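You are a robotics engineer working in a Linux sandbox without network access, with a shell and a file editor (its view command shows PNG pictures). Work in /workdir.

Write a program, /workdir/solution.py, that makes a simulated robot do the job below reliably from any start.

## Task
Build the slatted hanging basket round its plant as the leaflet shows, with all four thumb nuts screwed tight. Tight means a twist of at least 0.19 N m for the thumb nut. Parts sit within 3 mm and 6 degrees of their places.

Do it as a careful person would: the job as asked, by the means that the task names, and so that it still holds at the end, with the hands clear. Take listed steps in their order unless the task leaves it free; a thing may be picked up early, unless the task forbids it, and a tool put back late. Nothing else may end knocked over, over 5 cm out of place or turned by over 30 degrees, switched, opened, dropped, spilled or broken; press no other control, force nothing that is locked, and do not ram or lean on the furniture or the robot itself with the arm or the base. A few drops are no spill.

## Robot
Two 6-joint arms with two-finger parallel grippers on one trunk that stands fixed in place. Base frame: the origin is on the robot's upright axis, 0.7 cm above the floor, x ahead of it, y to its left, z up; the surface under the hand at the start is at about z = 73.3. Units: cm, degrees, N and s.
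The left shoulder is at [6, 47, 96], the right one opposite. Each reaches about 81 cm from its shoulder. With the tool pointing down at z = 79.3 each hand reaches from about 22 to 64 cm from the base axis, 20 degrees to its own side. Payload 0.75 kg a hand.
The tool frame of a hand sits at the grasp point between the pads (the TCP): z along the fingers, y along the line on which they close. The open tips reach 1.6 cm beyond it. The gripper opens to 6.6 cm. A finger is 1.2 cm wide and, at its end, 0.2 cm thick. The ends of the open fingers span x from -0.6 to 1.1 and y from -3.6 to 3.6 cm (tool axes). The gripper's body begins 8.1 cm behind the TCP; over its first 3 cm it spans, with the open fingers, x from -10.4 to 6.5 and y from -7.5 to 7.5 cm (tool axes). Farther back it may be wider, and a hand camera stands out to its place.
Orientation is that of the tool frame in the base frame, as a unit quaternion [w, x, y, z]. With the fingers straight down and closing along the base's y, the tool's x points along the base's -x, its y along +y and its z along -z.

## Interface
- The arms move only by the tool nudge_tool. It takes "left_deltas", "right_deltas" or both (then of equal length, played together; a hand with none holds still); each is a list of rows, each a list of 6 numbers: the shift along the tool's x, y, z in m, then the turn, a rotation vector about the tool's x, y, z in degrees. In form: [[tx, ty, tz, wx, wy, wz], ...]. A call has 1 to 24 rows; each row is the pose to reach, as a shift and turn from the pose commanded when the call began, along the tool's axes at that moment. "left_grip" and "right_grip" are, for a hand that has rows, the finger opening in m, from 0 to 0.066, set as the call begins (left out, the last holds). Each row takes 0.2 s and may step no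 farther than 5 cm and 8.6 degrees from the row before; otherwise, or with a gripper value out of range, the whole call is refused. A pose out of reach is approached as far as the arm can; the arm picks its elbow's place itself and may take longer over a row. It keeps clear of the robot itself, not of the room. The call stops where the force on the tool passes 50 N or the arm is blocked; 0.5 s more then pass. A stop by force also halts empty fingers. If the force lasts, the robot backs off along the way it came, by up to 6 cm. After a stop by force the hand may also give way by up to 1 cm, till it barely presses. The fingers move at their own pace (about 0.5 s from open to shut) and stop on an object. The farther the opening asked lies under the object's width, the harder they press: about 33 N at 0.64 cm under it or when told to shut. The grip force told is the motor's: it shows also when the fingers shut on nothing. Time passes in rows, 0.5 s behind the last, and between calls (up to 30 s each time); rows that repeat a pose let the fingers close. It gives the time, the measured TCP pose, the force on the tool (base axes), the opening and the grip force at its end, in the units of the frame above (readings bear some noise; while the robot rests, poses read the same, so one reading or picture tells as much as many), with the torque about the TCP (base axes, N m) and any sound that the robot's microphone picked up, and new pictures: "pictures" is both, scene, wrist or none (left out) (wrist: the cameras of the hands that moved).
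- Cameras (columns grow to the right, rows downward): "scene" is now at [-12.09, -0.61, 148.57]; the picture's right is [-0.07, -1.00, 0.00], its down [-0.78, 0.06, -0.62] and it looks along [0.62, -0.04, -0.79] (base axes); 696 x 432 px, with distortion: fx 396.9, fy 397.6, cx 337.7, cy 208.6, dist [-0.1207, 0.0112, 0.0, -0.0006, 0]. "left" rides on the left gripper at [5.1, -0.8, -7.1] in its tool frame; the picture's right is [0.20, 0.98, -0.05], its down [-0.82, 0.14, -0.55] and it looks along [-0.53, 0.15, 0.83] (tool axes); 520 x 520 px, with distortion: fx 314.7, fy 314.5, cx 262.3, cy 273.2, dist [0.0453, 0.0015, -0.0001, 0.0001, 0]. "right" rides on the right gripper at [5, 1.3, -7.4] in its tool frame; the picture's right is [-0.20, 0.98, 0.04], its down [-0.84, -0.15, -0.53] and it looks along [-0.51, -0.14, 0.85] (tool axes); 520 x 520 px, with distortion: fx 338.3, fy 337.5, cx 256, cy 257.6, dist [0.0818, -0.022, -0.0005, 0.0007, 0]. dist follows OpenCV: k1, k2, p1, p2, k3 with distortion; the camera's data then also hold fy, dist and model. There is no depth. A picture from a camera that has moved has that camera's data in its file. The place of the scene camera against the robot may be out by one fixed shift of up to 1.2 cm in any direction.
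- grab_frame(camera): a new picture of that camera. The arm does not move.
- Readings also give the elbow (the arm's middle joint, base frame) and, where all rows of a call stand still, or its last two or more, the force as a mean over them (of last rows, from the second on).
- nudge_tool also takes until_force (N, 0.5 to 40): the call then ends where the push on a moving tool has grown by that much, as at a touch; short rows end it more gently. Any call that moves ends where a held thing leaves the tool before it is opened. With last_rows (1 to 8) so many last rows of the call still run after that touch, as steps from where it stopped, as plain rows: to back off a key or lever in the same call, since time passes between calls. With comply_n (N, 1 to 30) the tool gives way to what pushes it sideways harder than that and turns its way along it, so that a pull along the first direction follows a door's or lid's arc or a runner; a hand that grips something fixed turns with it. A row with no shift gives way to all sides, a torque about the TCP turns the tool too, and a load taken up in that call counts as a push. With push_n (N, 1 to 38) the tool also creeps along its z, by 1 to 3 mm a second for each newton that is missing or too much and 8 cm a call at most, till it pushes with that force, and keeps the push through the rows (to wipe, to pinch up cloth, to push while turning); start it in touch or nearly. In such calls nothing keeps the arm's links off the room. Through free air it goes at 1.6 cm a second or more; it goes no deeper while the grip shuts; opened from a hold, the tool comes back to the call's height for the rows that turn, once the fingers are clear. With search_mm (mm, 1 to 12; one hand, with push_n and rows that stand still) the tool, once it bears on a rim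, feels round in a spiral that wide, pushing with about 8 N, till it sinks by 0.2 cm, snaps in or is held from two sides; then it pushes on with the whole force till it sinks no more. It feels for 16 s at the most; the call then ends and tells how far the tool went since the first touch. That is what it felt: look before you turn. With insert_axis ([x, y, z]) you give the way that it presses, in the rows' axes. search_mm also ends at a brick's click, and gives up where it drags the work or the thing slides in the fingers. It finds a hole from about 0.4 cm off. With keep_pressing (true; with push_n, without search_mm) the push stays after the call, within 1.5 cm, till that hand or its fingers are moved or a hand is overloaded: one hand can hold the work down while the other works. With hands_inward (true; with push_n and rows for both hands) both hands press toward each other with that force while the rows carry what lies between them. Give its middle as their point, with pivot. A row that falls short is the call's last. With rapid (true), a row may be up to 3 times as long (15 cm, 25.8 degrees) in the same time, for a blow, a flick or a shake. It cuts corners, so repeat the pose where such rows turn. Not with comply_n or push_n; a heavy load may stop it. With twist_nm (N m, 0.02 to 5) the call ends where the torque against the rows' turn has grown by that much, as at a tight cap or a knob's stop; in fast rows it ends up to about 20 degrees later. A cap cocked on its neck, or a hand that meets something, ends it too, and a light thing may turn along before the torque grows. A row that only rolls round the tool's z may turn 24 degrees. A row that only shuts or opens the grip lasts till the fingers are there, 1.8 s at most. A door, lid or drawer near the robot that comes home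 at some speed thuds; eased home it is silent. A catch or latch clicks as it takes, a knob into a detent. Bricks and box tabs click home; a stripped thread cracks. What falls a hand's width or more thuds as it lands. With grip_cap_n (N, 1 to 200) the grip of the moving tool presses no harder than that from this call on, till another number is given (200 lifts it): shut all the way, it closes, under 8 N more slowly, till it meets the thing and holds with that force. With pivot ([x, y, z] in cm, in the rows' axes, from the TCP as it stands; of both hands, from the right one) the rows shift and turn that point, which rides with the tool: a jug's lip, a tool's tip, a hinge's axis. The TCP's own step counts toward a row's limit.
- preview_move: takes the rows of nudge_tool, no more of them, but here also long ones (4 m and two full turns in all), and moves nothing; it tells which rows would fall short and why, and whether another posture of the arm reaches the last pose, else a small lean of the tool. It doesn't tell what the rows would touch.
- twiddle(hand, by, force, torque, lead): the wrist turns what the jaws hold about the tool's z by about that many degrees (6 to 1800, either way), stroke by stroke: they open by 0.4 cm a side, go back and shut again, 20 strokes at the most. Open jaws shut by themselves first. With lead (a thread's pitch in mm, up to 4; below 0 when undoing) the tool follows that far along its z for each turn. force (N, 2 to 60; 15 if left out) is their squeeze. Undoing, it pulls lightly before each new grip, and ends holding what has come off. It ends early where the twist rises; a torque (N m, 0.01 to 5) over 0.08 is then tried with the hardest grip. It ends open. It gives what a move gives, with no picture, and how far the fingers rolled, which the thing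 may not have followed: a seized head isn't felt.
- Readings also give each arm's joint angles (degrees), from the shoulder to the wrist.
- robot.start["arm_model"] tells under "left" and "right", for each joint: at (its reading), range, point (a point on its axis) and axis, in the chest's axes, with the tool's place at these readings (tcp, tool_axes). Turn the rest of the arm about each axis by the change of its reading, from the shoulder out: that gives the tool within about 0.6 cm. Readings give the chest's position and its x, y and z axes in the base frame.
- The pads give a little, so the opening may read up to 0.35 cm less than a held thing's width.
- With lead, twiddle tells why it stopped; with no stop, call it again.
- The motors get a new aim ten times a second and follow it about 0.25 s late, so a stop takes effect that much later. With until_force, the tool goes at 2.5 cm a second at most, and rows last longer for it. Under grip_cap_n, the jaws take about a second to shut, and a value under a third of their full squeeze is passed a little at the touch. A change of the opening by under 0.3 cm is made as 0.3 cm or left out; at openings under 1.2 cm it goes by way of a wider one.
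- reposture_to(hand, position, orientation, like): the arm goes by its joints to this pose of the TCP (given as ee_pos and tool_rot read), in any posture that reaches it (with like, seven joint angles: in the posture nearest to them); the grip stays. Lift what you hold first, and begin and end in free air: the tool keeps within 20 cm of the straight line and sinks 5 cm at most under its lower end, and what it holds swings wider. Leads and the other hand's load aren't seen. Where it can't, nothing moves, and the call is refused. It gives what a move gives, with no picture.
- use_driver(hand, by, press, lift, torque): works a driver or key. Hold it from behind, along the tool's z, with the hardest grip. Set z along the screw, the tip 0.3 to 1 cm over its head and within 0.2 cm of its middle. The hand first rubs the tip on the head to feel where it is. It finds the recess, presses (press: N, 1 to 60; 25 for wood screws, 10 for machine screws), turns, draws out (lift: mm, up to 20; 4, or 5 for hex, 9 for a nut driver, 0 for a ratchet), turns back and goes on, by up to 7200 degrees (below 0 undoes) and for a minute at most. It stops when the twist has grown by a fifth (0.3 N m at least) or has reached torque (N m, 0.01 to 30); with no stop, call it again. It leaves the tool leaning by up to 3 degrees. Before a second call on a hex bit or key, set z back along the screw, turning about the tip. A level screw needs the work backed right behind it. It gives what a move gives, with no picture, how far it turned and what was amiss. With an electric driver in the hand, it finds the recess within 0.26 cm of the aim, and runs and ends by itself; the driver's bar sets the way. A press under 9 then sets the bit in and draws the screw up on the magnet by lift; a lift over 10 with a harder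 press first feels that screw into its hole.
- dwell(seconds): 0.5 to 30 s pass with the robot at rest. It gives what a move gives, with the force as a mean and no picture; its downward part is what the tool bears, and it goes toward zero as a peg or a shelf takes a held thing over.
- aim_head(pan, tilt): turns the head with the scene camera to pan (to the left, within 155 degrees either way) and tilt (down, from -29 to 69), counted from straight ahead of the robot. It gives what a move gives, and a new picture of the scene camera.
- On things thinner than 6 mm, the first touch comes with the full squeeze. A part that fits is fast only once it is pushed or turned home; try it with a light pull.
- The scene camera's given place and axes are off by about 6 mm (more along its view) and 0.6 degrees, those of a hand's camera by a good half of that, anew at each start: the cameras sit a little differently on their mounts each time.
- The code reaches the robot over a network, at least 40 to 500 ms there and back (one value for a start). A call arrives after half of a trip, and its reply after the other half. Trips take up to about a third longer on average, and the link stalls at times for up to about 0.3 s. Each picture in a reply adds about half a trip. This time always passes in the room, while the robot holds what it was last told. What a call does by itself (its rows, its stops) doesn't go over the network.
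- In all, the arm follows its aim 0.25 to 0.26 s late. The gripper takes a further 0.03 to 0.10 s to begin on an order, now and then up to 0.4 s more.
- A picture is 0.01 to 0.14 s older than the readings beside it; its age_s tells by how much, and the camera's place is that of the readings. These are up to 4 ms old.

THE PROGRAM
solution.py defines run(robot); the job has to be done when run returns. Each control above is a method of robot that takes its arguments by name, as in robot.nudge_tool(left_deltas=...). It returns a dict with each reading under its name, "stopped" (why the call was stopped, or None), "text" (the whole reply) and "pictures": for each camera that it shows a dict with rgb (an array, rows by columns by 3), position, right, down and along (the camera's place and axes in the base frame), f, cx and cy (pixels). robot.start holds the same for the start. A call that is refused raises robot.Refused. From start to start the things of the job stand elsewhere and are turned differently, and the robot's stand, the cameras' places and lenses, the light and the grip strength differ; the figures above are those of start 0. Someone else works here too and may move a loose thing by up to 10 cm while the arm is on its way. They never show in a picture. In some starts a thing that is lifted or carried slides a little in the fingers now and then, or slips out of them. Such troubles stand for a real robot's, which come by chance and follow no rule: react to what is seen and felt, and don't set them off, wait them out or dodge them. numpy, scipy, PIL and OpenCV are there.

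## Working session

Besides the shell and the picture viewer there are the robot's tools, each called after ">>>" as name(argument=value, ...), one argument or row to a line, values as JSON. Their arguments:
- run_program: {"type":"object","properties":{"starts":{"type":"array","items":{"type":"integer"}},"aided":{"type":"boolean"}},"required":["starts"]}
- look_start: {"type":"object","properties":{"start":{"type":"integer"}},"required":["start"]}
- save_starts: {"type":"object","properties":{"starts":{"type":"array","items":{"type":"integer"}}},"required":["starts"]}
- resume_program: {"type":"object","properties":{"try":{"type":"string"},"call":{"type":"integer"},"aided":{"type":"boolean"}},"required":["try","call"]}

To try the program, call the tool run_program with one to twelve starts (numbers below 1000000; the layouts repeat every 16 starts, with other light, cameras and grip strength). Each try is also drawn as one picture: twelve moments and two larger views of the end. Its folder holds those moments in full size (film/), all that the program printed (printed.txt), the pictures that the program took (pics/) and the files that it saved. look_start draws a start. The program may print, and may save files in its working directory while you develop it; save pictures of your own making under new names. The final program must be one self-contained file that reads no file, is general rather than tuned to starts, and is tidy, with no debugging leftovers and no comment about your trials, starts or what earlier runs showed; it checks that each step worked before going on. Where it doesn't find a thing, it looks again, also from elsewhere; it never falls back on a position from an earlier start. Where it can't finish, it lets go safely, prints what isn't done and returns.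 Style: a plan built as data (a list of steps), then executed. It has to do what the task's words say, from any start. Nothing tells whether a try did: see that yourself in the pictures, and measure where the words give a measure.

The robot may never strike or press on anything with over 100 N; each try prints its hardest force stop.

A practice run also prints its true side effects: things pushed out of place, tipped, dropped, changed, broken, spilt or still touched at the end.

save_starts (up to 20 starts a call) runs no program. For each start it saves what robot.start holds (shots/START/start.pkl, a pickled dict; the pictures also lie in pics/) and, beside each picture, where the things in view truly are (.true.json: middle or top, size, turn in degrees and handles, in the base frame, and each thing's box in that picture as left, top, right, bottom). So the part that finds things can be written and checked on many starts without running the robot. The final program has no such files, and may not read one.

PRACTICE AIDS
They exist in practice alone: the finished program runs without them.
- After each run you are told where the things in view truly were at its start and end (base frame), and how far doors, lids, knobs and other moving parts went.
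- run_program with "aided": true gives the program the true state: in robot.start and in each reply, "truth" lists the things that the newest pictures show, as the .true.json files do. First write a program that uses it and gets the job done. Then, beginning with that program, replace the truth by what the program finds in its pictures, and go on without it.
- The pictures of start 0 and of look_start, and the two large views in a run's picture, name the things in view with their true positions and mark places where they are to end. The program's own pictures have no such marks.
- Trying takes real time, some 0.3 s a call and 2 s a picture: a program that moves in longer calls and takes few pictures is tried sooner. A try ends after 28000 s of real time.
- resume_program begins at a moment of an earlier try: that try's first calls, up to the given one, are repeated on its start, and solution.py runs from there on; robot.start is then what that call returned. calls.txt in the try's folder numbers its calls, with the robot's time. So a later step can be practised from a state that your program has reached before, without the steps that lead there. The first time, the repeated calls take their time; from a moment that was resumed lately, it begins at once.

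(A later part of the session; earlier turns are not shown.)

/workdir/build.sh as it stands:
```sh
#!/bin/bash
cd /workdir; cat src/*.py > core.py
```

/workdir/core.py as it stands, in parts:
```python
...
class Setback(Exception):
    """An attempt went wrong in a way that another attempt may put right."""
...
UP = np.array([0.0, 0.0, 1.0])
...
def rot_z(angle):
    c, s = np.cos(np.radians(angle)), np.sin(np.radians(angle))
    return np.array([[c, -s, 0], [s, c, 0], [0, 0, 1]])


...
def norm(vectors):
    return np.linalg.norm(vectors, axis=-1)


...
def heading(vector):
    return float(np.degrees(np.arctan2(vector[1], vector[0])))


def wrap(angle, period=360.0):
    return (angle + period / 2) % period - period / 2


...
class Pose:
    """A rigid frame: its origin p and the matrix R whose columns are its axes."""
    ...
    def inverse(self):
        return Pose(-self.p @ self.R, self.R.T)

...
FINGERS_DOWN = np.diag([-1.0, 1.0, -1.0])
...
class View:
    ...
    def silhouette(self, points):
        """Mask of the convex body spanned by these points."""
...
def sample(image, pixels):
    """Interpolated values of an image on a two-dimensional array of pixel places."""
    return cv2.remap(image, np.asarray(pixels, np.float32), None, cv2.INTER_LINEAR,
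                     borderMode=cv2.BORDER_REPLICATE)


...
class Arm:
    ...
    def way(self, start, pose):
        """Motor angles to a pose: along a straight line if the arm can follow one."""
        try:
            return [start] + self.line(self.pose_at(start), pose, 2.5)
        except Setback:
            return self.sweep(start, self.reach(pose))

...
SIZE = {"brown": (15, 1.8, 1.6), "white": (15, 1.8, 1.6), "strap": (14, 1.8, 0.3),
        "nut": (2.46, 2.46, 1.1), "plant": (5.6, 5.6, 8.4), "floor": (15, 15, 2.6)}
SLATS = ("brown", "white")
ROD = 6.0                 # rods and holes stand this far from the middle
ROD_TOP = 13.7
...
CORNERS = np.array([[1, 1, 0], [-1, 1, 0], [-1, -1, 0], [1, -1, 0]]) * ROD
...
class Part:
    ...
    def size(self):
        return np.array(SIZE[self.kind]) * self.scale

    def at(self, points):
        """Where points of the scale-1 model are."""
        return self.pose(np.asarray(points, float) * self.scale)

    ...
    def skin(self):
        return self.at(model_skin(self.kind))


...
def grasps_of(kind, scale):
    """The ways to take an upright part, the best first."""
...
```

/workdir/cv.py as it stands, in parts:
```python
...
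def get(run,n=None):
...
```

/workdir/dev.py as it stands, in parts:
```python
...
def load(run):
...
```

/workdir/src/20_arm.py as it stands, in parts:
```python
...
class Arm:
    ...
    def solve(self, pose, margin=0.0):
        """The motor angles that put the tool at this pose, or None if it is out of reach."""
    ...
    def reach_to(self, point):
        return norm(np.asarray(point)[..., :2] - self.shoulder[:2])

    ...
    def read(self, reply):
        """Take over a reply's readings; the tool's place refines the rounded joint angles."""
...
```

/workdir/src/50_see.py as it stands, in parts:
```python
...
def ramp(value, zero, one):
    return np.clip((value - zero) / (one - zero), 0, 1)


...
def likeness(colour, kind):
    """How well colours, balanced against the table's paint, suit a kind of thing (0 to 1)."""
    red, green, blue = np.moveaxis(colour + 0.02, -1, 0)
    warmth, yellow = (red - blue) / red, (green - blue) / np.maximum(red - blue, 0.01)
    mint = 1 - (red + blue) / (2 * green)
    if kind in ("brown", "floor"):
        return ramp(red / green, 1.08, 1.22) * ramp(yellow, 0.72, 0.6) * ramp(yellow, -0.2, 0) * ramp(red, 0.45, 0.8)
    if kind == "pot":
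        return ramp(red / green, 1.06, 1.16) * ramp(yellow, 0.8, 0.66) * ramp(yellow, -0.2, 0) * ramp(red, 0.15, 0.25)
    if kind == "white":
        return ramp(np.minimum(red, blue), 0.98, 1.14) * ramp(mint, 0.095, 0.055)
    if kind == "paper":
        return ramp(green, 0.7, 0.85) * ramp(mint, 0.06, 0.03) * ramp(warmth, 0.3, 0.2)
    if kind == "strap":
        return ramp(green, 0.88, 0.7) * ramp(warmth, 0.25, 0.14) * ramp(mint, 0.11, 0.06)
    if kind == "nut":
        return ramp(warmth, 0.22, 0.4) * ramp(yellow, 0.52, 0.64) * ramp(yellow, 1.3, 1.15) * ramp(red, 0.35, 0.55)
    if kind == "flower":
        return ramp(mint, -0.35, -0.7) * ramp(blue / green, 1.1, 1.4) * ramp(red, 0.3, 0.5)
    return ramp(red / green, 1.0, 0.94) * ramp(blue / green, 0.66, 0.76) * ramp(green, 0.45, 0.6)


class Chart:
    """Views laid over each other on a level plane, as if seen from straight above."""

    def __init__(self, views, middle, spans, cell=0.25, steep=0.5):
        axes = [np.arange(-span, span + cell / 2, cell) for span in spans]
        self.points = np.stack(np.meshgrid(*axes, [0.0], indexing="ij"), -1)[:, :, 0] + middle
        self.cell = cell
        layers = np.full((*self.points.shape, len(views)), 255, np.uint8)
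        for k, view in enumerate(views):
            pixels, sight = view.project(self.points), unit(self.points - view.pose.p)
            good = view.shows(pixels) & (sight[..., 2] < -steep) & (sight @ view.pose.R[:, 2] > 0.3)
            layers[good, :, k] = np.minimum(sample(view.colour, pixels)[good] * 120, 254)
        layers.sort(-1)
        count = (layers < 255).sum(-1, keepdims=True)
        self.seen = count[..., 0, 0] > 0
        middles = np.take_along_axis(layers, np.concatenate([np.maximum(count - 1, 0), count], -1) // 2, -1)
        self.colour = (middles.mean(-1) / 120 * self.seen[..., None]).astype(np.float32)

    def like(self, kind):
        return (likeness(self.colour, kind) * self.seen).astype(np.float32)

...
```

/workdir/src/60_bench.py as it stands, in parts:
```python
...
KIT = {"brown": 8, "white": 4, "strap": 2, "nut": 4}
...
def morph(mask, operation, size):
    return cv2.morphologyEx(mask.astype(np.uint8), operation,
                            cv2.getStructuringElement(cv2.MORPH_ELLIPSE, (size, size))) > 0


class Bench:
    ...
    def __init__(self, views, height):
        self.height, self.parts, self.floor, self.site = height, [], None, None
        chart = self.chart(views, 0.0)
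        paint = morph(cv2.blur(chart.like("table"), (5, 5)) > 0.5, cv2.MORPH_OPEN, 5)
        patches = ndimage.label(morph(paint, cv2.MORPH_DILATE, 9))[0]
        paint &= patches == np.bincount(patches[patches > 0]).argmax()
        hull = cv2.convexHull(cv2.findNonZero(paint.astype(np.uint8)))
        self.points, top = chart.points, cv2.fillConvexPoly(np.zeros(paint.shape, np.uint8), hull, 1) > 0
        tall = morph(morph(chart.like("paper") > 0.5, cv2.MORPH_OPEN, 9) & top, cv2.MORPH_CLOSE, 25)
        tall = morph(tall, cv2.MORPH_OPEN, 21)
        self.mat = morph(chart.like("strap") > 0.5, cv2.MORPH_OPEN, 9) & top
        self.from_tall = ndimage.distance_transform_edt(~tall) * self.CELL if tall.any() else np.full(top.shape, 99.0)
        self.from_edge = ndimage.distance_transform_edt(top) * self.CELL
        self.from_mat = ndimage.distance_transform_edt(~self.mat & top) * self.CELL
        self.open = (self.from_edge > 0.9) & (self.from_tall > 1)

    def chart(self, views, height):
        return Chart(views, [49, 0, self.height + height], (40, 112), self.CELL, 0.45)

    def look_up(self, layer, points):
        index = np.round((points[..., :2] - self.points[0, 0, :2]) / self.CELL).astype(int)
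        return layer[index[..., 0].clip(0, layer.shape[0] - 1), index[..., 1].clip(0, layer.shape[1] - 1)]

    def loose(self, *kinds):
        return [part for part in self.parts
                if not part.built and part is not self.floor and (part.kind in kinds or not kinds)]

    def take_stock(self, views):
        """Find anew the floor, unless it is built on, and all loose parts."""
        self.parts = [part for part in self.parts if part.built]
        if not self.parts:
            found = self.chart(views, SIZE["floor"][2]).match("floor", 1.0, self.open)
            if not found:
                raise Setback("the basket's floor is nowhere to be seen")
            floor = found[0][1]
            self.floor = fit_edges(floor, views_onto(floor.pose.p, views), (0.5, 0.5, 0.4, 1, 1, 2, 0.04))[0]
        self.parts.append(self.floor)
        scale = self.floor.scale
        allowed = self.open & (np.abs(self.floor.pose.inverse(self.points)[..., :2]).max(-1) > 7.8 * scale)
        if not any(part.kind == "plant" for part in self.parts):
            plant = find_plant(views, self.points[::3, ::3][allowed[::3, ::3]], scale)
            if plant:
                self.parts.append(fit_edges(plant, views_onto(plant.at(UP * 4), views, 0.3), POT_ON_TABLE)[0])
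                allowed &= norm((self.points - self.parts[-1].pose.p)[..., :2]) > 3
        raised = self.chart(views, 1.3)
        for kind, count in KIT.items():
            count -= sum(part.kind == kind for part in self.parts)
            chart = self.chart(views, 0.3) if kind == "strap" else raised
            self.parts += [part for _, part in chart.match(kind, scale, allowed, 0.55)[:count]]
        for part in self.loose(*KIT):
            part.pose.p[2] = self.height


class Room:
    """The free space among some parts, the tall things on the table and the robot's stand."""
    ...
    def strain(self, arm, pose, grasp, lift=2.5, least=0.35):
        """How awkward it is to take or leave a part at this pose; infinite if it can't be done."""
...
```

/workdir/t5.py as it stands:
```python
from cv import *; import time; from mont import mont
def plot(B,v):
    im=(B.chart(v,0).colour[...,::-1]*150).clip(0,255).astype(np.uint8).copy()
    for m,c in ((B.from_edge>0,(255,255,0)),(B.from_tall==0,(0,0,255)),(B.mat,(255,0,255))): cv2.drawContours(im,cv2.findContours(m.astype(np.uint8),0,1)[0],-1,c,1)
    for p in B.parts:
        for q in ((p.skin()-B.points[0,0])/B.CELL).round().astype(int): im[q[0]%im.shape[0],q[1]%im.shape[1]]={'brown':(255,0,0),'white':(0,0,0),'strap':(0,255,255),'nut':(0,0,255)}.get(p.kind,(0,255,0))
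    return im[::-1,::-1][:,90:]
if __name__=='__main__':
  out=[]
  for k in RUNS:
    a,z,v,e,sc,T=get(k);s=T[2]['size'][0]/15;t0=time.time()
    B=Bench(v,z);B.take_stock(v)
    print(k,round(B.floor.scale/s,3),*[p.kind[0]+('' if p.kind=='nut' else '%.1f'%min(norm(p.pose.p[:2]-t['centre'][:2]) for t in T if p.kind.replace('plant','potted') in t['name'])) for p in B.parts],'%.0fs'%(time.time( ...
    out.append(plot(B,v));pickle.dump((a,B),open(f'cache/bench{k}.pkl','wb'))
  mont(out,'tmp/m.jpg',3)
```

View /workdir/tmp/m.jpg

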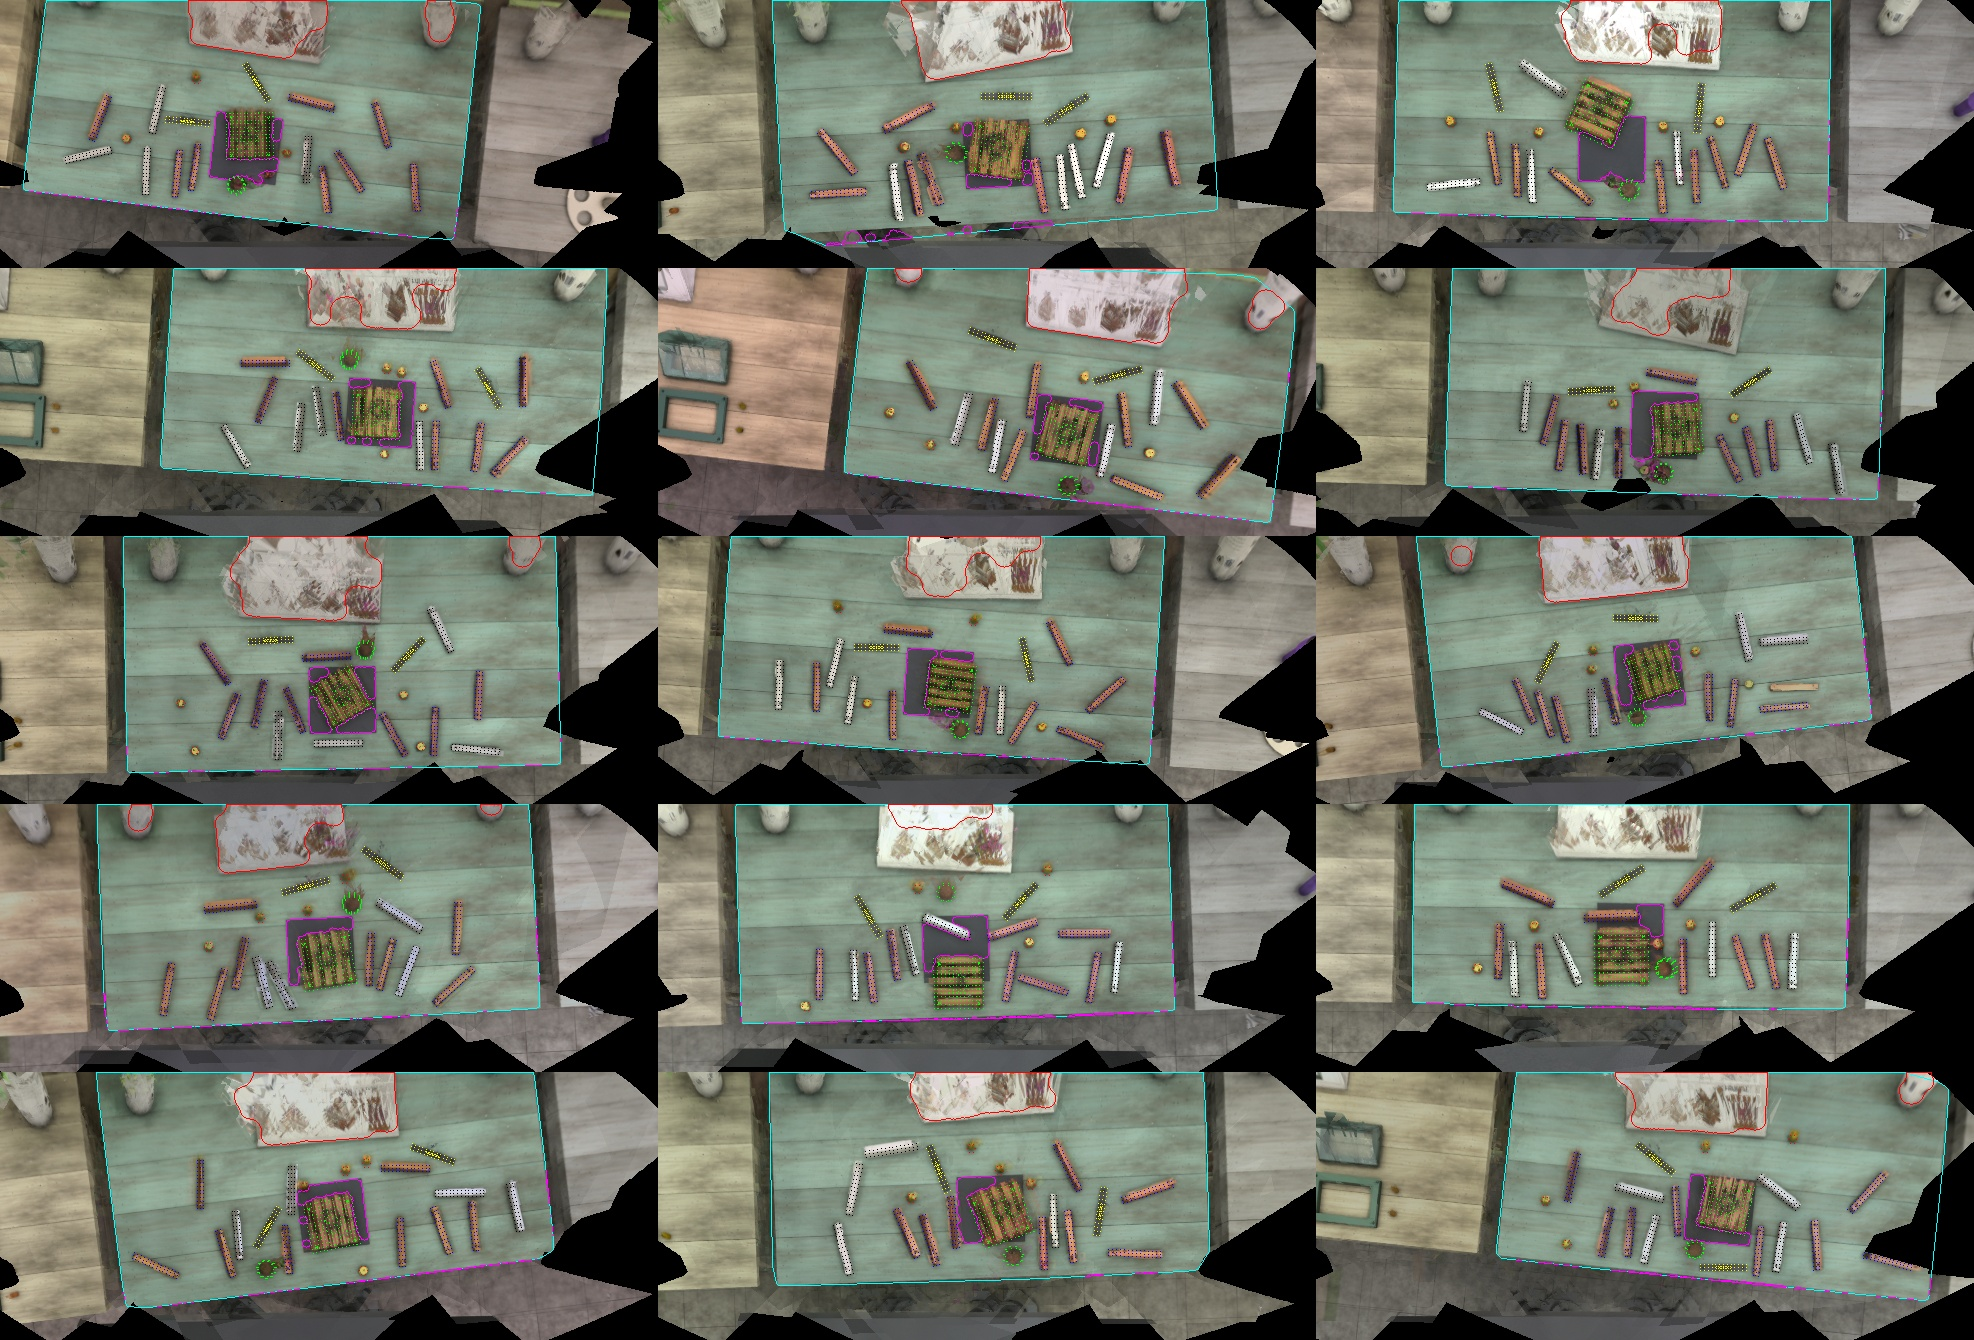

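```bash
cd /workdir && python3 - <<'EOF'
s=open('src/60_bench.py').read()
i=s.index('        tall = morph(morph(');j=s.index('        self.from_tall =')
s=s[:i]+'''        covered = ndimage.label(morph(top & ~paint, cv2.MORPH_OPEN, 25))[0]
        at_the_back = covered[~np.pad(top, ((0, 8), (0, 0)))[8:]]
        tall = morph(np.isin(covered, at_the_back[at_the_back > 0]), cv2.MORPH_DILATE, 11) & ~paint
        self.dark = (chart.like("strap") > 0.5) & top
'''+s[j:]
s=s.replace("        self.from_mat = ndimage.distance_transform_edt(~self.mat & top) * self.CELL\n","        self.from_mat = None\n")
s=s.replace('''    def chart(self, views, height):
        return Chart(views, [49, 0, self.height + height], (40, 112), self.CELL, 0.45)
''','''    def chart(self, views, height, hiding=()):
        return Chart(views, [49, 0, self.height + height], (40, 112), self.CELL, 0.45, hiding)

    def outline_mat(self, under_floor):
        """Note each place's distance from the mat's edge, below zero on the mat."""
        patches = ndimage.label(morph(self.dark & self.open | under_floor, cv2.MORPH_OPEN, 13))[0] * self.dark
        patches[under_floor] = 0
        mat = np.zeros(patches.shape, np.uint8)
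        if patches.any():
            shown = cv2.findNonZero((patches == np.bincount(patches[patches > 0]).argmax()).astype(np.uint8))
            cv2.fillConvexPoly(mat, np.round(cv2.boxPoints(cv2.minAreaRect(shown))).astype(np.int32), 1)
        self.from_mat = (ndimage.distance_transform_edt(1 - mat) - ndimage.distance_transform_edt(mat)) * self.CELL
''')
s=s.replace('''        allowed = self.open & (np.abs(self.floor.pose.inverse(self.points)[..., :2]).max(-1) > 7.8 * scale)
''','''        under_floor = np.abs(self.floor.pose.inverse(self.points)[..., :2]).max(-1) < 7.8 * scale
        if self.from_mat is None:
            self.outline_mat(under_floor)
        allowed = self.open & ~under_floor
''')
s=s.replace('''        raised = self.chart(views, 1.3)''','''        hiding = [part for part in self.parts if part is not self.floor]
        raised = self.chart(views, 1.3, hiding)''').replace("self.chart(views, 0.3) if","self.chart(views, 0.3, hiding) if")
open('src/60_bench.py','w').write(s)
s=open('src/50_see.py').read()
s=s.replace('''    if kind == "paper":
        return ramp(green, 0.7, 0.85) * ramp(mint, 0.06, 0.03) * ramp(warmth, 0.3, 0.2)
''','')
s=s.replace("cell=0.25, steep=0.5):","cell=0.25, steep=0.5, hiding=()):")
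s=s.replace('''            layers[good, :, k]''','''            if hiding:
                good &= sample(sum(view.silhouette(part.skin()) for part in hiding), pixels) == 0
            layers[good, :, k]''')
open('src/50_see.py','w').write(s)
EOF
cat > src/70_choose.py <<'EOF'
# ---------------------------------------------------------------- choosing grasps and places

def seat_of(kind, layer, side):
    """Where a part belongs in the floor's frame, at scale 1. Layers count from the floor, whose boards run along x."""
    height = SIZE["floor"][2] + min(layer, 6) * SIZE["brown"][2]
    if kind == "plant":
        return Pose(UP * height)
    if kind == "nut":
        return Pose(CORNERS[side] + UP * (height + SIZE["strap"][2]))
    turn = rot_z(90 if kind in SLATS and layer % 2 == 0 else 0)
    return Pose(turn @ [0, side * ROD, height], turn)


def seat_poses(floor, kind, seat):
    """The poses in which a part sits in its seat, one for each way round."""
    step = {"plant": 10, "nut": 15}.get(kind, 180)
    return [floor.pose @ Pose(seat.p * floor.scale, seat.R @ rot_z(yaw)) for yaw in range(0, 360, step)]


def rod_height(floor, seat):
    """How far the rods' ends stand above a seat."""
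    return (ROD_TOP - seat.p[2]) * floor.scale


class Planner:
    """Chooses which hand takes what, how, and where it is put."""

    def __init__(self, bench, arms):
        self.bench, self.arms = bench, arms
        self.builder = min(arms, key=lambda arm: arm.reach_to(bench.floor.pose.p))

    def room(self, without=None, adding=()):
        parts = [part for part in self.bench.parts if part is not without]
        return Room(self.bench, parts + list(adding))

    def room_for(self, part, adding=()):
        """The room for the hand that takes a part."""
        return self.room(part, [*adding, replace(part, kind="rods")] if part.kind == "floor" else adding)

    def takes(self, arm, part, grasps=None, adding=(), most=40):
        """The ways in which an arm can take a part, as (cost, grasp), the best first."""
        room, ways = self.room_for(part, adding), []
        for grasp in grasps_of(part.kind, part.scale) if grasps is None else grasps:
            if arm.reach_to(part.pose(grasp.tool.p)) < 78 and len(ways) < most:
                cost = grasp.cost + room.strain(arm, part.pose, grasp)
                if cost < np.inf:
                    ways.append((cost, grasp))
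        return sorted(ways, key=lambda way: way[0])

    def fittings(self, floor, kind, seat, room):
        """The grasps with which the builder can bring a part to its seat.

        Each comes with its cost, the part's pose in the seat and how far above it the hand must let go.
        """
        arm, top, ways, tried = self.builder, rod_height(floor, seat), {}, {}
        drops = {"plant": [0], "strap": [0], "nut": [top]}.get(kind, [0, 0.7, 1.4, 2.1, 2.8, 3.5])

        def judge(pose, grasp):
            if arm.solve((pose @ grasp.tool).raised(top + 2.5), margin=3) is None:
                return np.inf, 0
            costs = ((room.strain(arm, pose.raised(drop), grasp, top - drop + 1, 0.6) + drop, drop) for drop in drops)
            return next((cost for cost in costs if cost[0] < np.inf), (np.inf, 0))

        for grasp in grasps_of(kind, floor.scale):
            for pose in seat_poses(floor, kind, seat) if grasp.builds else ():
                key = tuple(np.round((pose @ grasp.tool)(np.eye(3) * 10).ravel(), 2))
                if key not in tried:
                    tried[key] = judge(pose, grasp)
                if tried[key][0] < ways.get(grasp, [np.inf])[0]:
                    ways[grasp] = (tried[key][0], pose, tried[key][1])
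        return ways

    def suits(self, floor):
        """Whether the builder could do all the work on the floor where it stands."""
        for tip in floor.at(CORNERS + UP * ROD_TOP):
            facing = rot_z(heading(tip - self.builder.shoulder))
            motors = self.builder.solve(Pose(tip + UP * 3, facing @ FINGERS_DOWN), margin=3)
            if motors is None or motors[2] < 44:
                return False
        room = Room(self.bench, [floor, Part("plant", floor.pose.raised(floor.size[2]), floor.scale)])
        return all(self.fittings(floor, "brown", seat_of("brown", layer, side), room)
                   for layer in (0, 1) for side in (-1, 1))

    def choose_site(self):
        """Where the basket is to be built: the floor at a pose within the builder's reach, with little in the way."""
        bench, floor, arm = self.bench, self.bench.floor, self.builder
        if self.suits(floor):
            return floor.pose
        places = bench.points[::5, ::5].reshape(-1, 3)
        places = places[(np.abs(arm.reach_to(places) - 41) < 7) & (bench.look_up(bench.from_tall, places) > 20)]
        sites = []
        for turn in range(-45, 46, 15):
            facing = rot_z(floor.pose.yaw + turn)
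            corners = places[:, None] + CORNERS * 1.25 * floor.scale @ facing.T
            on_mat = bench.look_up(bench.from_mat, corners) < 0
            cost = norm(places - floor.pose.p) / 12 + abs(turn) / 40 + np.abs(arm.reach_to(places) - 41) / 8
            cost += 2.5 * (on_mat.any(1) & (bench.look_up(bench.from_mat, places) > -5))
            cost[bench.look_up(bench.from_edge, corners).min(1) < 3] = np.inf
            for part in bench.loose():
                within = np.abs(((part.skin() - places[:, None]) @ facing)[..., :2]).max(-1).min(-1)
                cost += 1.5 * (within < floor.size[0] / 2 + 1.5)
            sites += [(value, Pose(place, facing)) for value, place in zip(cost, places) if value < np.inf]
        for _, pose in sorted(sites, key=lambda site: site[0])[:40]:
            if self.suits(replace(floor, pose=pose)):
                return pose
        raise Setback("there is no place within reach to build the basket")

    def free_spots(self, part, arms):
        """Poses in which a part can lie on the table, the handiest for these arms first."""
        bench = self.bench
        room = self.room(part, [Part("basket", bench.site, part.scale)])
        places = bench.points[::6, ::6].reshape(-1, 3)
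        places = places[np.max([np.abs(arm.reach_to(places) - 46) for arm in arms], 0) < 22]
        gaps = np.array([room.gaps(row + UP * 0.2) for row in bench.points[::2, ::2]]).repeat(2, 0).repeat(2, 1)
        length, width, _ = part.size
        spots = []
        for yaw in range(0, 360, 15) if length > width else range(0, 360, 30):
            spine = places[:, None] + np.linspace(-0.5, 0.5, 9)[:, None] * (length - width) * rot_z(yaw)[:, 0]
            gap = np.minimum(bench.look_up(gaps, spine), bench.look_up(bench.from_edge, spine) - 2).min(1) - width / 2
            from_mat = bench.look_up(bench.from_mat, spine)
            level = (from_mat.min(1) > width / 2 + 1) | (from_mat.max(1) < -width / 2 - 1) & (part.kind != "strap")
            cost = np.max([np.abs(arm.reach_to(places) - 44) for arm in arms], 0) - 2 * np.minimum(gap, 3.5)
            cost += norm(places - part.pose.p) / 10 + abs(wrap(yaw - part.pose.yaw)) / 90
            cost += np.where(level, 0, 3 if part.kind in SLATS else np.inf)
            cost += 0.5 * np.maximum(0, 19 - norm((places - bench.site.p)[:, :2]))
            spots += [(value, place, yaw) for value, place in zip(cost[gap > 1.5], places[gap > 1.5]) if value < np.inf]
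        return (Pose(place, rot_z(yaw)) for _, place, yaw in sorted(spots, key=lambda spot: spot[0])[:2500])

    def shift(self, part, wanted):
        """A move (arm, grasp, spot) after which the builder can take a part with one of the wanted grasps.

        Failing that, one after which it can take the part in any way.
        """
        ways = {arm: self.takes(arm, part, most=24) for arm in self.arms}
        ways = {arm: found for arm, found in ways.items() if found}
        movers = sorted(ways, key=lambda arm: ways[arm][0][0] + 1.5 * (arm is not self.builder))
        now = self.room(part)
        later = self.room(part, [Part("floor" if part.kind == "plant" else "basket", self.bench.site, part.scale)])
        for grasps, ease in ((wanted, 1.2), (wanted, 4), (grasps_of(part.kind, part.scale)[:60], 4)):
            for arm in movers:
                for spot in self.free_spots(part, {arm, self.builder}):
                    if any(later.strain(self.builder, spot, grasp, least=0.9) < ease for grasp in grasps):
                        cost, grasp = min(((cost + now.strain(arm, spot, grasp, least=0.7), grasp)
                                           for cost, grasp in ways[arm]), key=lambda way: way[0])
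                        if cost < ways[arm][0][0] + ease:
                            return arm, grasp, spot
        return None


EOF
./build.sh; python3 t5.py | cut -c1-12,80-; cat > dry.py <<'EOF'
from cv import *; import time; from t5 import plot; from mont import mont
STEPS=[('plant',0,0)]+[('white' if l in(2,3) else 'brown',l,sd) for l in range(6) for sd in(-1,1)]+[('strap',6,-1),('strap',6,1)]+[('nut',6,i) for i in range(4)]
out=[]
for k in map(int,sys.argv[1:]):
    a,B=pickle.load(open(f'cache/bench{k}.pkl','rb'));P=Planner(B,list(a.values()));t0=time.time();o=[];s=B.floor.scale
    B.site=P.choose_site();o.append(f'{P.builder.side} {P.builder.reach_to(B.floor.pose.p):.0f}->{P.builder.reach_to(B.site.p):.0f} by {norm(B.site.p-B.floor.pose.p):.0f} mat {B.look_up(B.from_mat,B.site.p):.0f}')
    def shift(p,w=None):
        m=P.shift(p,w or [g for g in grasps_of(p.kind,s) if g.builds])
        if m: p.pose=m[2];o.append(f'[{m[0].side[0]}:{p.kind[0]}{m[1].cost:.1f}]')
        else: o.append(f'[NO {p.kind} {p.pose.p[:2]}]')
        return m
    fut=Part('basket',B.site,s)
    for p in B.loose():
        if B.site is not B.floor.pose and np.abs(B.site.inverse(p.skin())[:,:2]).max(1).min()<7.5*s+1.5: shift(p)
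    if B.site is not B.floor.pose:
        w=[(c+P.room_for(B.floor).strain(P.builder,B.site,g),g) for c,g in P.takes(P.builder,B.floor)];o.append('FLOOR %.1f'%min([x[0] for x in w]+[99]));B.floor.pose=B.site
    for p in B.loose(*KIT):
        if not any(P.takes(x,p,adding=[fut],most=1) for x in P.arms): o.append(f'(later blocked {p.kind})')
    for kind,l,sd in STEPS:
        seat=seat_of(kind,l,sd)
        for _ in range(4):
            fit=P.fittings(B.floor,kind,seat,P.room(B.loose('plant')[0] if kind=='plant' else None))
            if not fit: o.append('NOFIT');break
            w=[(c+fit[g][0],p,g) for p in B.loose(kind) for c,g in P.takes(P.builder,p,fit)]
            if w:
                c,p,g=min(w,key=lambda x:x[0]);p.pose=fit[g][1];p.built=True;o.append(f'{kind[0]}{c:.1f}'+(f'/{fit[g][2]:.1f}' if fit[g][2] and kind!='nut' else ''));break
            if not any(shift(p,list(fit)) for p in sorted(B.loose(kind),key=lambda p:P.builder.reach_to(p.pose.p))): o.append('FAIL');break
    print(k,*o,'%.0fs'%(time.time()-t0),flush=True)
EOF
export OMP_NUM_THREADS=1; (timeout 500 python3 dry.py 0 2 4 6 8 10 12 14 & timeout 500 python3 dry.py 1 3 5 7 9 11 13; wait)
```

```text
0 1.005 f0.20.2 s0.4 n n n n 4s
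0 left 56->44 by 13 mat 0 [l:p1.4] FLOOR 0.4 (later blocked strap) p1.8 b2.6/0.7 b3.3/0.7 [l:b-0.3] b1.8/0.7 [r:b-0.3] b1.8/0.7 w1.5/0.7 w1.9/0.7 w1.9/0.7 [l:w0.0] w1.5/0.7 [r:b-0.3] b2.8/0.7 [r:b0.0] b2.8/0.7 [r:b-0.3] b2.8/0.7 [r:b0.0] b2.8/0.7 NOFIT NOFIT n1.1 [l:n0.4] n1.1 [l:n0.5] n1.1 FAIL 5s
1 right 48->47 by 2 mat 6 FLOOR 0.0 (later blocked nut) p2.0 b2.7/0.7 b4.6/3.5 [r:b0.0] b3.4/2.1 [r:b-0.3] b3.0/2.1 w2.8/0.7 [r:w0.0] w1.9/0.7 [r:w0.0] w1.4/0.7 [l:w-0.3] w2.3/0.7 [r:b1.2] b1.4/0.7 [l:b-0.3] b2.2/0.7 [l:b-0.3] b2.4/0.7 [l:b0.0] b3.0/0.7 NOFIT NOFIT n1.3 n1.3 [l:n1.4] n2.2 [l:n0.0] n2.0 5s
2 left 68->42 by 46 mat 16 [l:n0.0] FLOOR 99.0 p1.8 b3.1/0.7 b5.1/3.5 b3.0/0.7 [r:b-0.3] b2.5/1.4 w1.7/0.7 w2.2/0.7 [l:w2.7] w1.4/0.7 [r:w-0.3] w1.4/0.7 [r:b-0.3] b1.4/0.7 [r:b0.0] b1.4/0.7 [r:b-0.3] b1.4/0.7 [r:b-0.3] b1.4/0.7 NOFIT NOFIT n1.3 n1.3 [r:n0.0] n1.3 [r:n0.0] n1.3 4s
3 right 44->44 by 0 mat 7 p1.4 b3.0/0.7 b5.0/3.5 [r:b0.0] b2.2/0.7 [r:b0.0] b2.0/0.7 w1.4/0.7 w1.4/0.7 [r:w0.0] w1.4/0.7 [l:w-0.3] w1.5/0.7 [r:b0.0] b4.9/3.5 [r:b1.5] b1.4/0.7 [l:b-0.3] b1.4/0.7 [l:b2.4] b1.4/0.7 NOFIT NOFIT n2.0 n2.1 n2.0 [r:n1.1] n1.1 4s
4 right 35->35 by 0 mat 7 [NO plant [ 23.88 -37.54]] FAIL b2.5/0.7 b2.5/0.7 b2.2/0.7 b3.5/2.1 w1.2/0.7 w1.2/0.7 w1.2/0.7 w4.7 b1.2/0.7 b1.2/0.7 b1.2/0.7 [r:b1.2] b1.2/0.7 s0.0 [r:s3.1] s0.0 n1.3 n1.3 n1.6 [l:n0.0] n1.3 3s
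5 right 42->42 by 0 mat 7 p1.5 b4.1/2.8 b5.7/2.8 [r:b0.0] b2.1/0.7 [r:b0.0] b2.1/0.7 w1.6/0.7 w1.6/0.7 w4.3/2.8 [l:w-0.3] w1.4/0.7 b4.3/1.4 [r:b0.0] b2.7/1.4 [l:b-0.3] b1.4/0.7 [l:b-0.3] b1.4/0.7 NOFIT NOFIT n1.2 [r:n0.4] n1.2 [r:n0.4] n1.2 FAIL 3s
6 right 46->46 by 0 mat 7 (later blocked brown) p1.4 b3.8/2.1 [r:b0.0] b2.8/0.7 [r:b1.2] b3.1/1.4 [r:b-0.3] b3.7/1.4 w1.4/0.7 w2.7/0.7 [r:w1.5] w1.4/0.7 [r:w-0.3] w2.3/0.7 [r:b0.0] b1.4/0.7 [l:b-0.3] b1.4/0.7 [l:b-0.3] b1.4/0.7 [l:b-0.3] b3.0/0.7 NOFIT NOFIT n1.1 [r:n0.5] n1.1 [l:n0.4] n2.1 [l:n0.0] n1.1 5s
7 right 59->43 by 35 mat 26 [r:b-0.3] FLOOR 0.3 p1.4 b2.7/0.7 b4.4/2.8 b1.9/0.7 b3.5/1.4 w1.4/0.7 [l:w-0.3] w1.5/0.7 [l:w-0.3] w1.4/0.7 [l:w-0.3] w1.4/0.7 b1.4/0.7 [l:b-0.3] b1.4/0.7 [l:b1.2] b1.4/0.7 [l:b-0.3] b1.4/0.7 NOFIT NOFIT n1.1 [r:n1.4] n1.1 [l:n0.0] n1.1 [l:n0.7] n1.1 4s
8 right 52->46 by 6 mat 2 FLOOR 2.2 p1.4 b2.1/0.7 b2.1/0.7 [r:b-0.3] b3.8/1.4 b3.4/0.7 w1.5/0.7 w1.5/0.7 w1.5/0.7 [l:w-0.3] w1.5/0.7 [r:b1.2] b2.4/0.7 [l:b-0.3] b1.5/0.7 [l:b-0.3] b1.5/0.7 FAIL NOFIT NOFIT n2.6 [r:n0.7] n1.1 [r:n1.1] n1.1 FAIL 3s
9 right 50->44 by 6 mat 10 FLOOR 3.5 (later blocked strap) (later blocked nut) p1.7 b2.3/0.7 b2.3/0.7 b2.1/0.7 b2.6/1.4 w1.7/0.7 w1.7/0.7 w1.8/0.7 w2.3/0.7 [l:b-0.3] b1.4/0.7 [l:b-0.3] b1.4/0.7 [l:b-0.3] b5.3/3.5 [l:b0.0] b5.3/3.5 NOFIT NOFIT [r:n1.0] n1.2 [r:n1.4] n1.2 [l:n0.7] n1.2 [l:n0.0] n1.2 4s
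11 right 55->41 by 32 mat 19 [r:b-0.3] [r:w-0.3] FLOOR 0.0 (later blocked strap) p2.0 b3.6/0.7 b4.6/3.5 b2.4/0.7 b2.7/0.7 w1.6/0.7 w2.2/0.7 w1.6/0.7 [l:w-0.3] w1.4/0.7 b2.3/0.7 [l:b-0.3] b1.4/0.7 [l:b-0.3] b1.2/0.7 [l:b1.2] b1.2/0.7 NOFIT NOFIT n1.3 [r:n1.1] n1.3 [l:n0.0] n1.3 [l:n0.0] n1.3 4s
10 right 51->45 by 8 mat 7 [r:b-0.3] FLOOR 1.6 [r:p2.0] p1.5 b3.7/2.1 b2.1/0.7 b1.9/0.7 b2.0/0.7 [r:w-0.3] w2.6/0.7 [r:w-0.3] w1.7/0.7 [r:w0.9] w2.3/0.7 [l:w-0.3] w2.2/0.7 [r:b-0.3] b1.4/0.7 [l:b-0.3] b2.1/0.7 [l:b-0.3] b1.8/0.7 [l:b-0.3] b1.8/0.7 NOFIT NOFIT n1.2 [r:n1.1] n1.2 [l:n1.4] n1.2 [l:n0.0] n1.2 5s
13 right 50->45 by 6 mat 5 [r:p1.4] FLOOR 3.4 (later blocked strap) (later blocked nut) p1.7 b2.3/0.7 b2.5/0.7 b2.6/1.4 b2.5/1.4 w4.1/0.7 [l:w-0.3] w1.9/0.7 [l:w1.5] w1.5/0.7 [l:w-0.3] w1.5/0.7 b1.4/0.7 b2.8/0.7 b3.5/0.7 [r:b1.2] b1.7/0.7 NOFIT NOFIT n1.2 [r:n0.5] n1.2 [NO nut [66.3 -8.8]] [l:n0.4] n1.2 [NO nut [66.3 -8.8]] FAIL 4s
12 right 50->43 by 6 mat 4 FLOOR 8.5 (later blocked nut) p1.4 b2.9/0.7 b3.0/0.7 b2.2/0.7 b2.5/0.7 w1.5/0.7 w1.5/0.7 w2.2/0.7 [l:w-0.3] w5.1/2.8 b1.9/0.7 [l:b-0.3] b1.4/0.7 [l:b-0.3] b3.1/0.7 [l:b0.0] b3.1/0.7 NOFIT NOFIT [NO nut [ 29.7 -23.8]] [r:n0.5] n1.2 [NO nut [ 29.7 -23.8]] [r:n0.4] n1.2 [NO nut [ 29.7 -23.8]] [r:n0.7] n1.2 [NO nut [ 29.7 -23.8]] FAIL 4s
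14 right 44->44 by 0 mat 7 (later blocked nut) p1.6 b2.2/0.7 b2.2/0.7 b2.1/0.7 b2.1/0.7 w1.6/0.7 w1.6/0.7 w1.4/0.7 [r:w0.0] w2.4/0.7 b1.4/0.7 b1.8/0.7 [r:b0.0] b1.8/0.7 [l:b-0.3] b1.4/0.7 NOFIT NOFIT [NO nut [ 66.3 -31.6]] [r:n0.7] n1.2 [NO nut [ 66.3 -31.6]] [r:n0.7] n1.2 [NO nut [ 66.3 -31.6]] [l:n0.0] n1.2 [NO nut [ 66.3 -31.6]] FAIL 3sTraceback (most recent call last):
  File "/workdir/t5.py", line 14, in <module>
    out.append(plot(B,v));pickle.dump((a,B),open(f'cache/bench{k}.pkl','wb'))
               ~~~~^^^^^
  File "/workdir/t5.py", line 4, in plot
    for m,c in ((B.from_edge>0,(255,255,0)),(B.from_tall==0,(0,0,255)),(B.mat,(255,0,255))): cv2.drawContours(im,cv2.findContours(m.astype(np.uint8),0,1)[0],-1,c,1)
                                                                        ^^^^^
AttributeError: 'Bench' object has no attribute 'mat'
```

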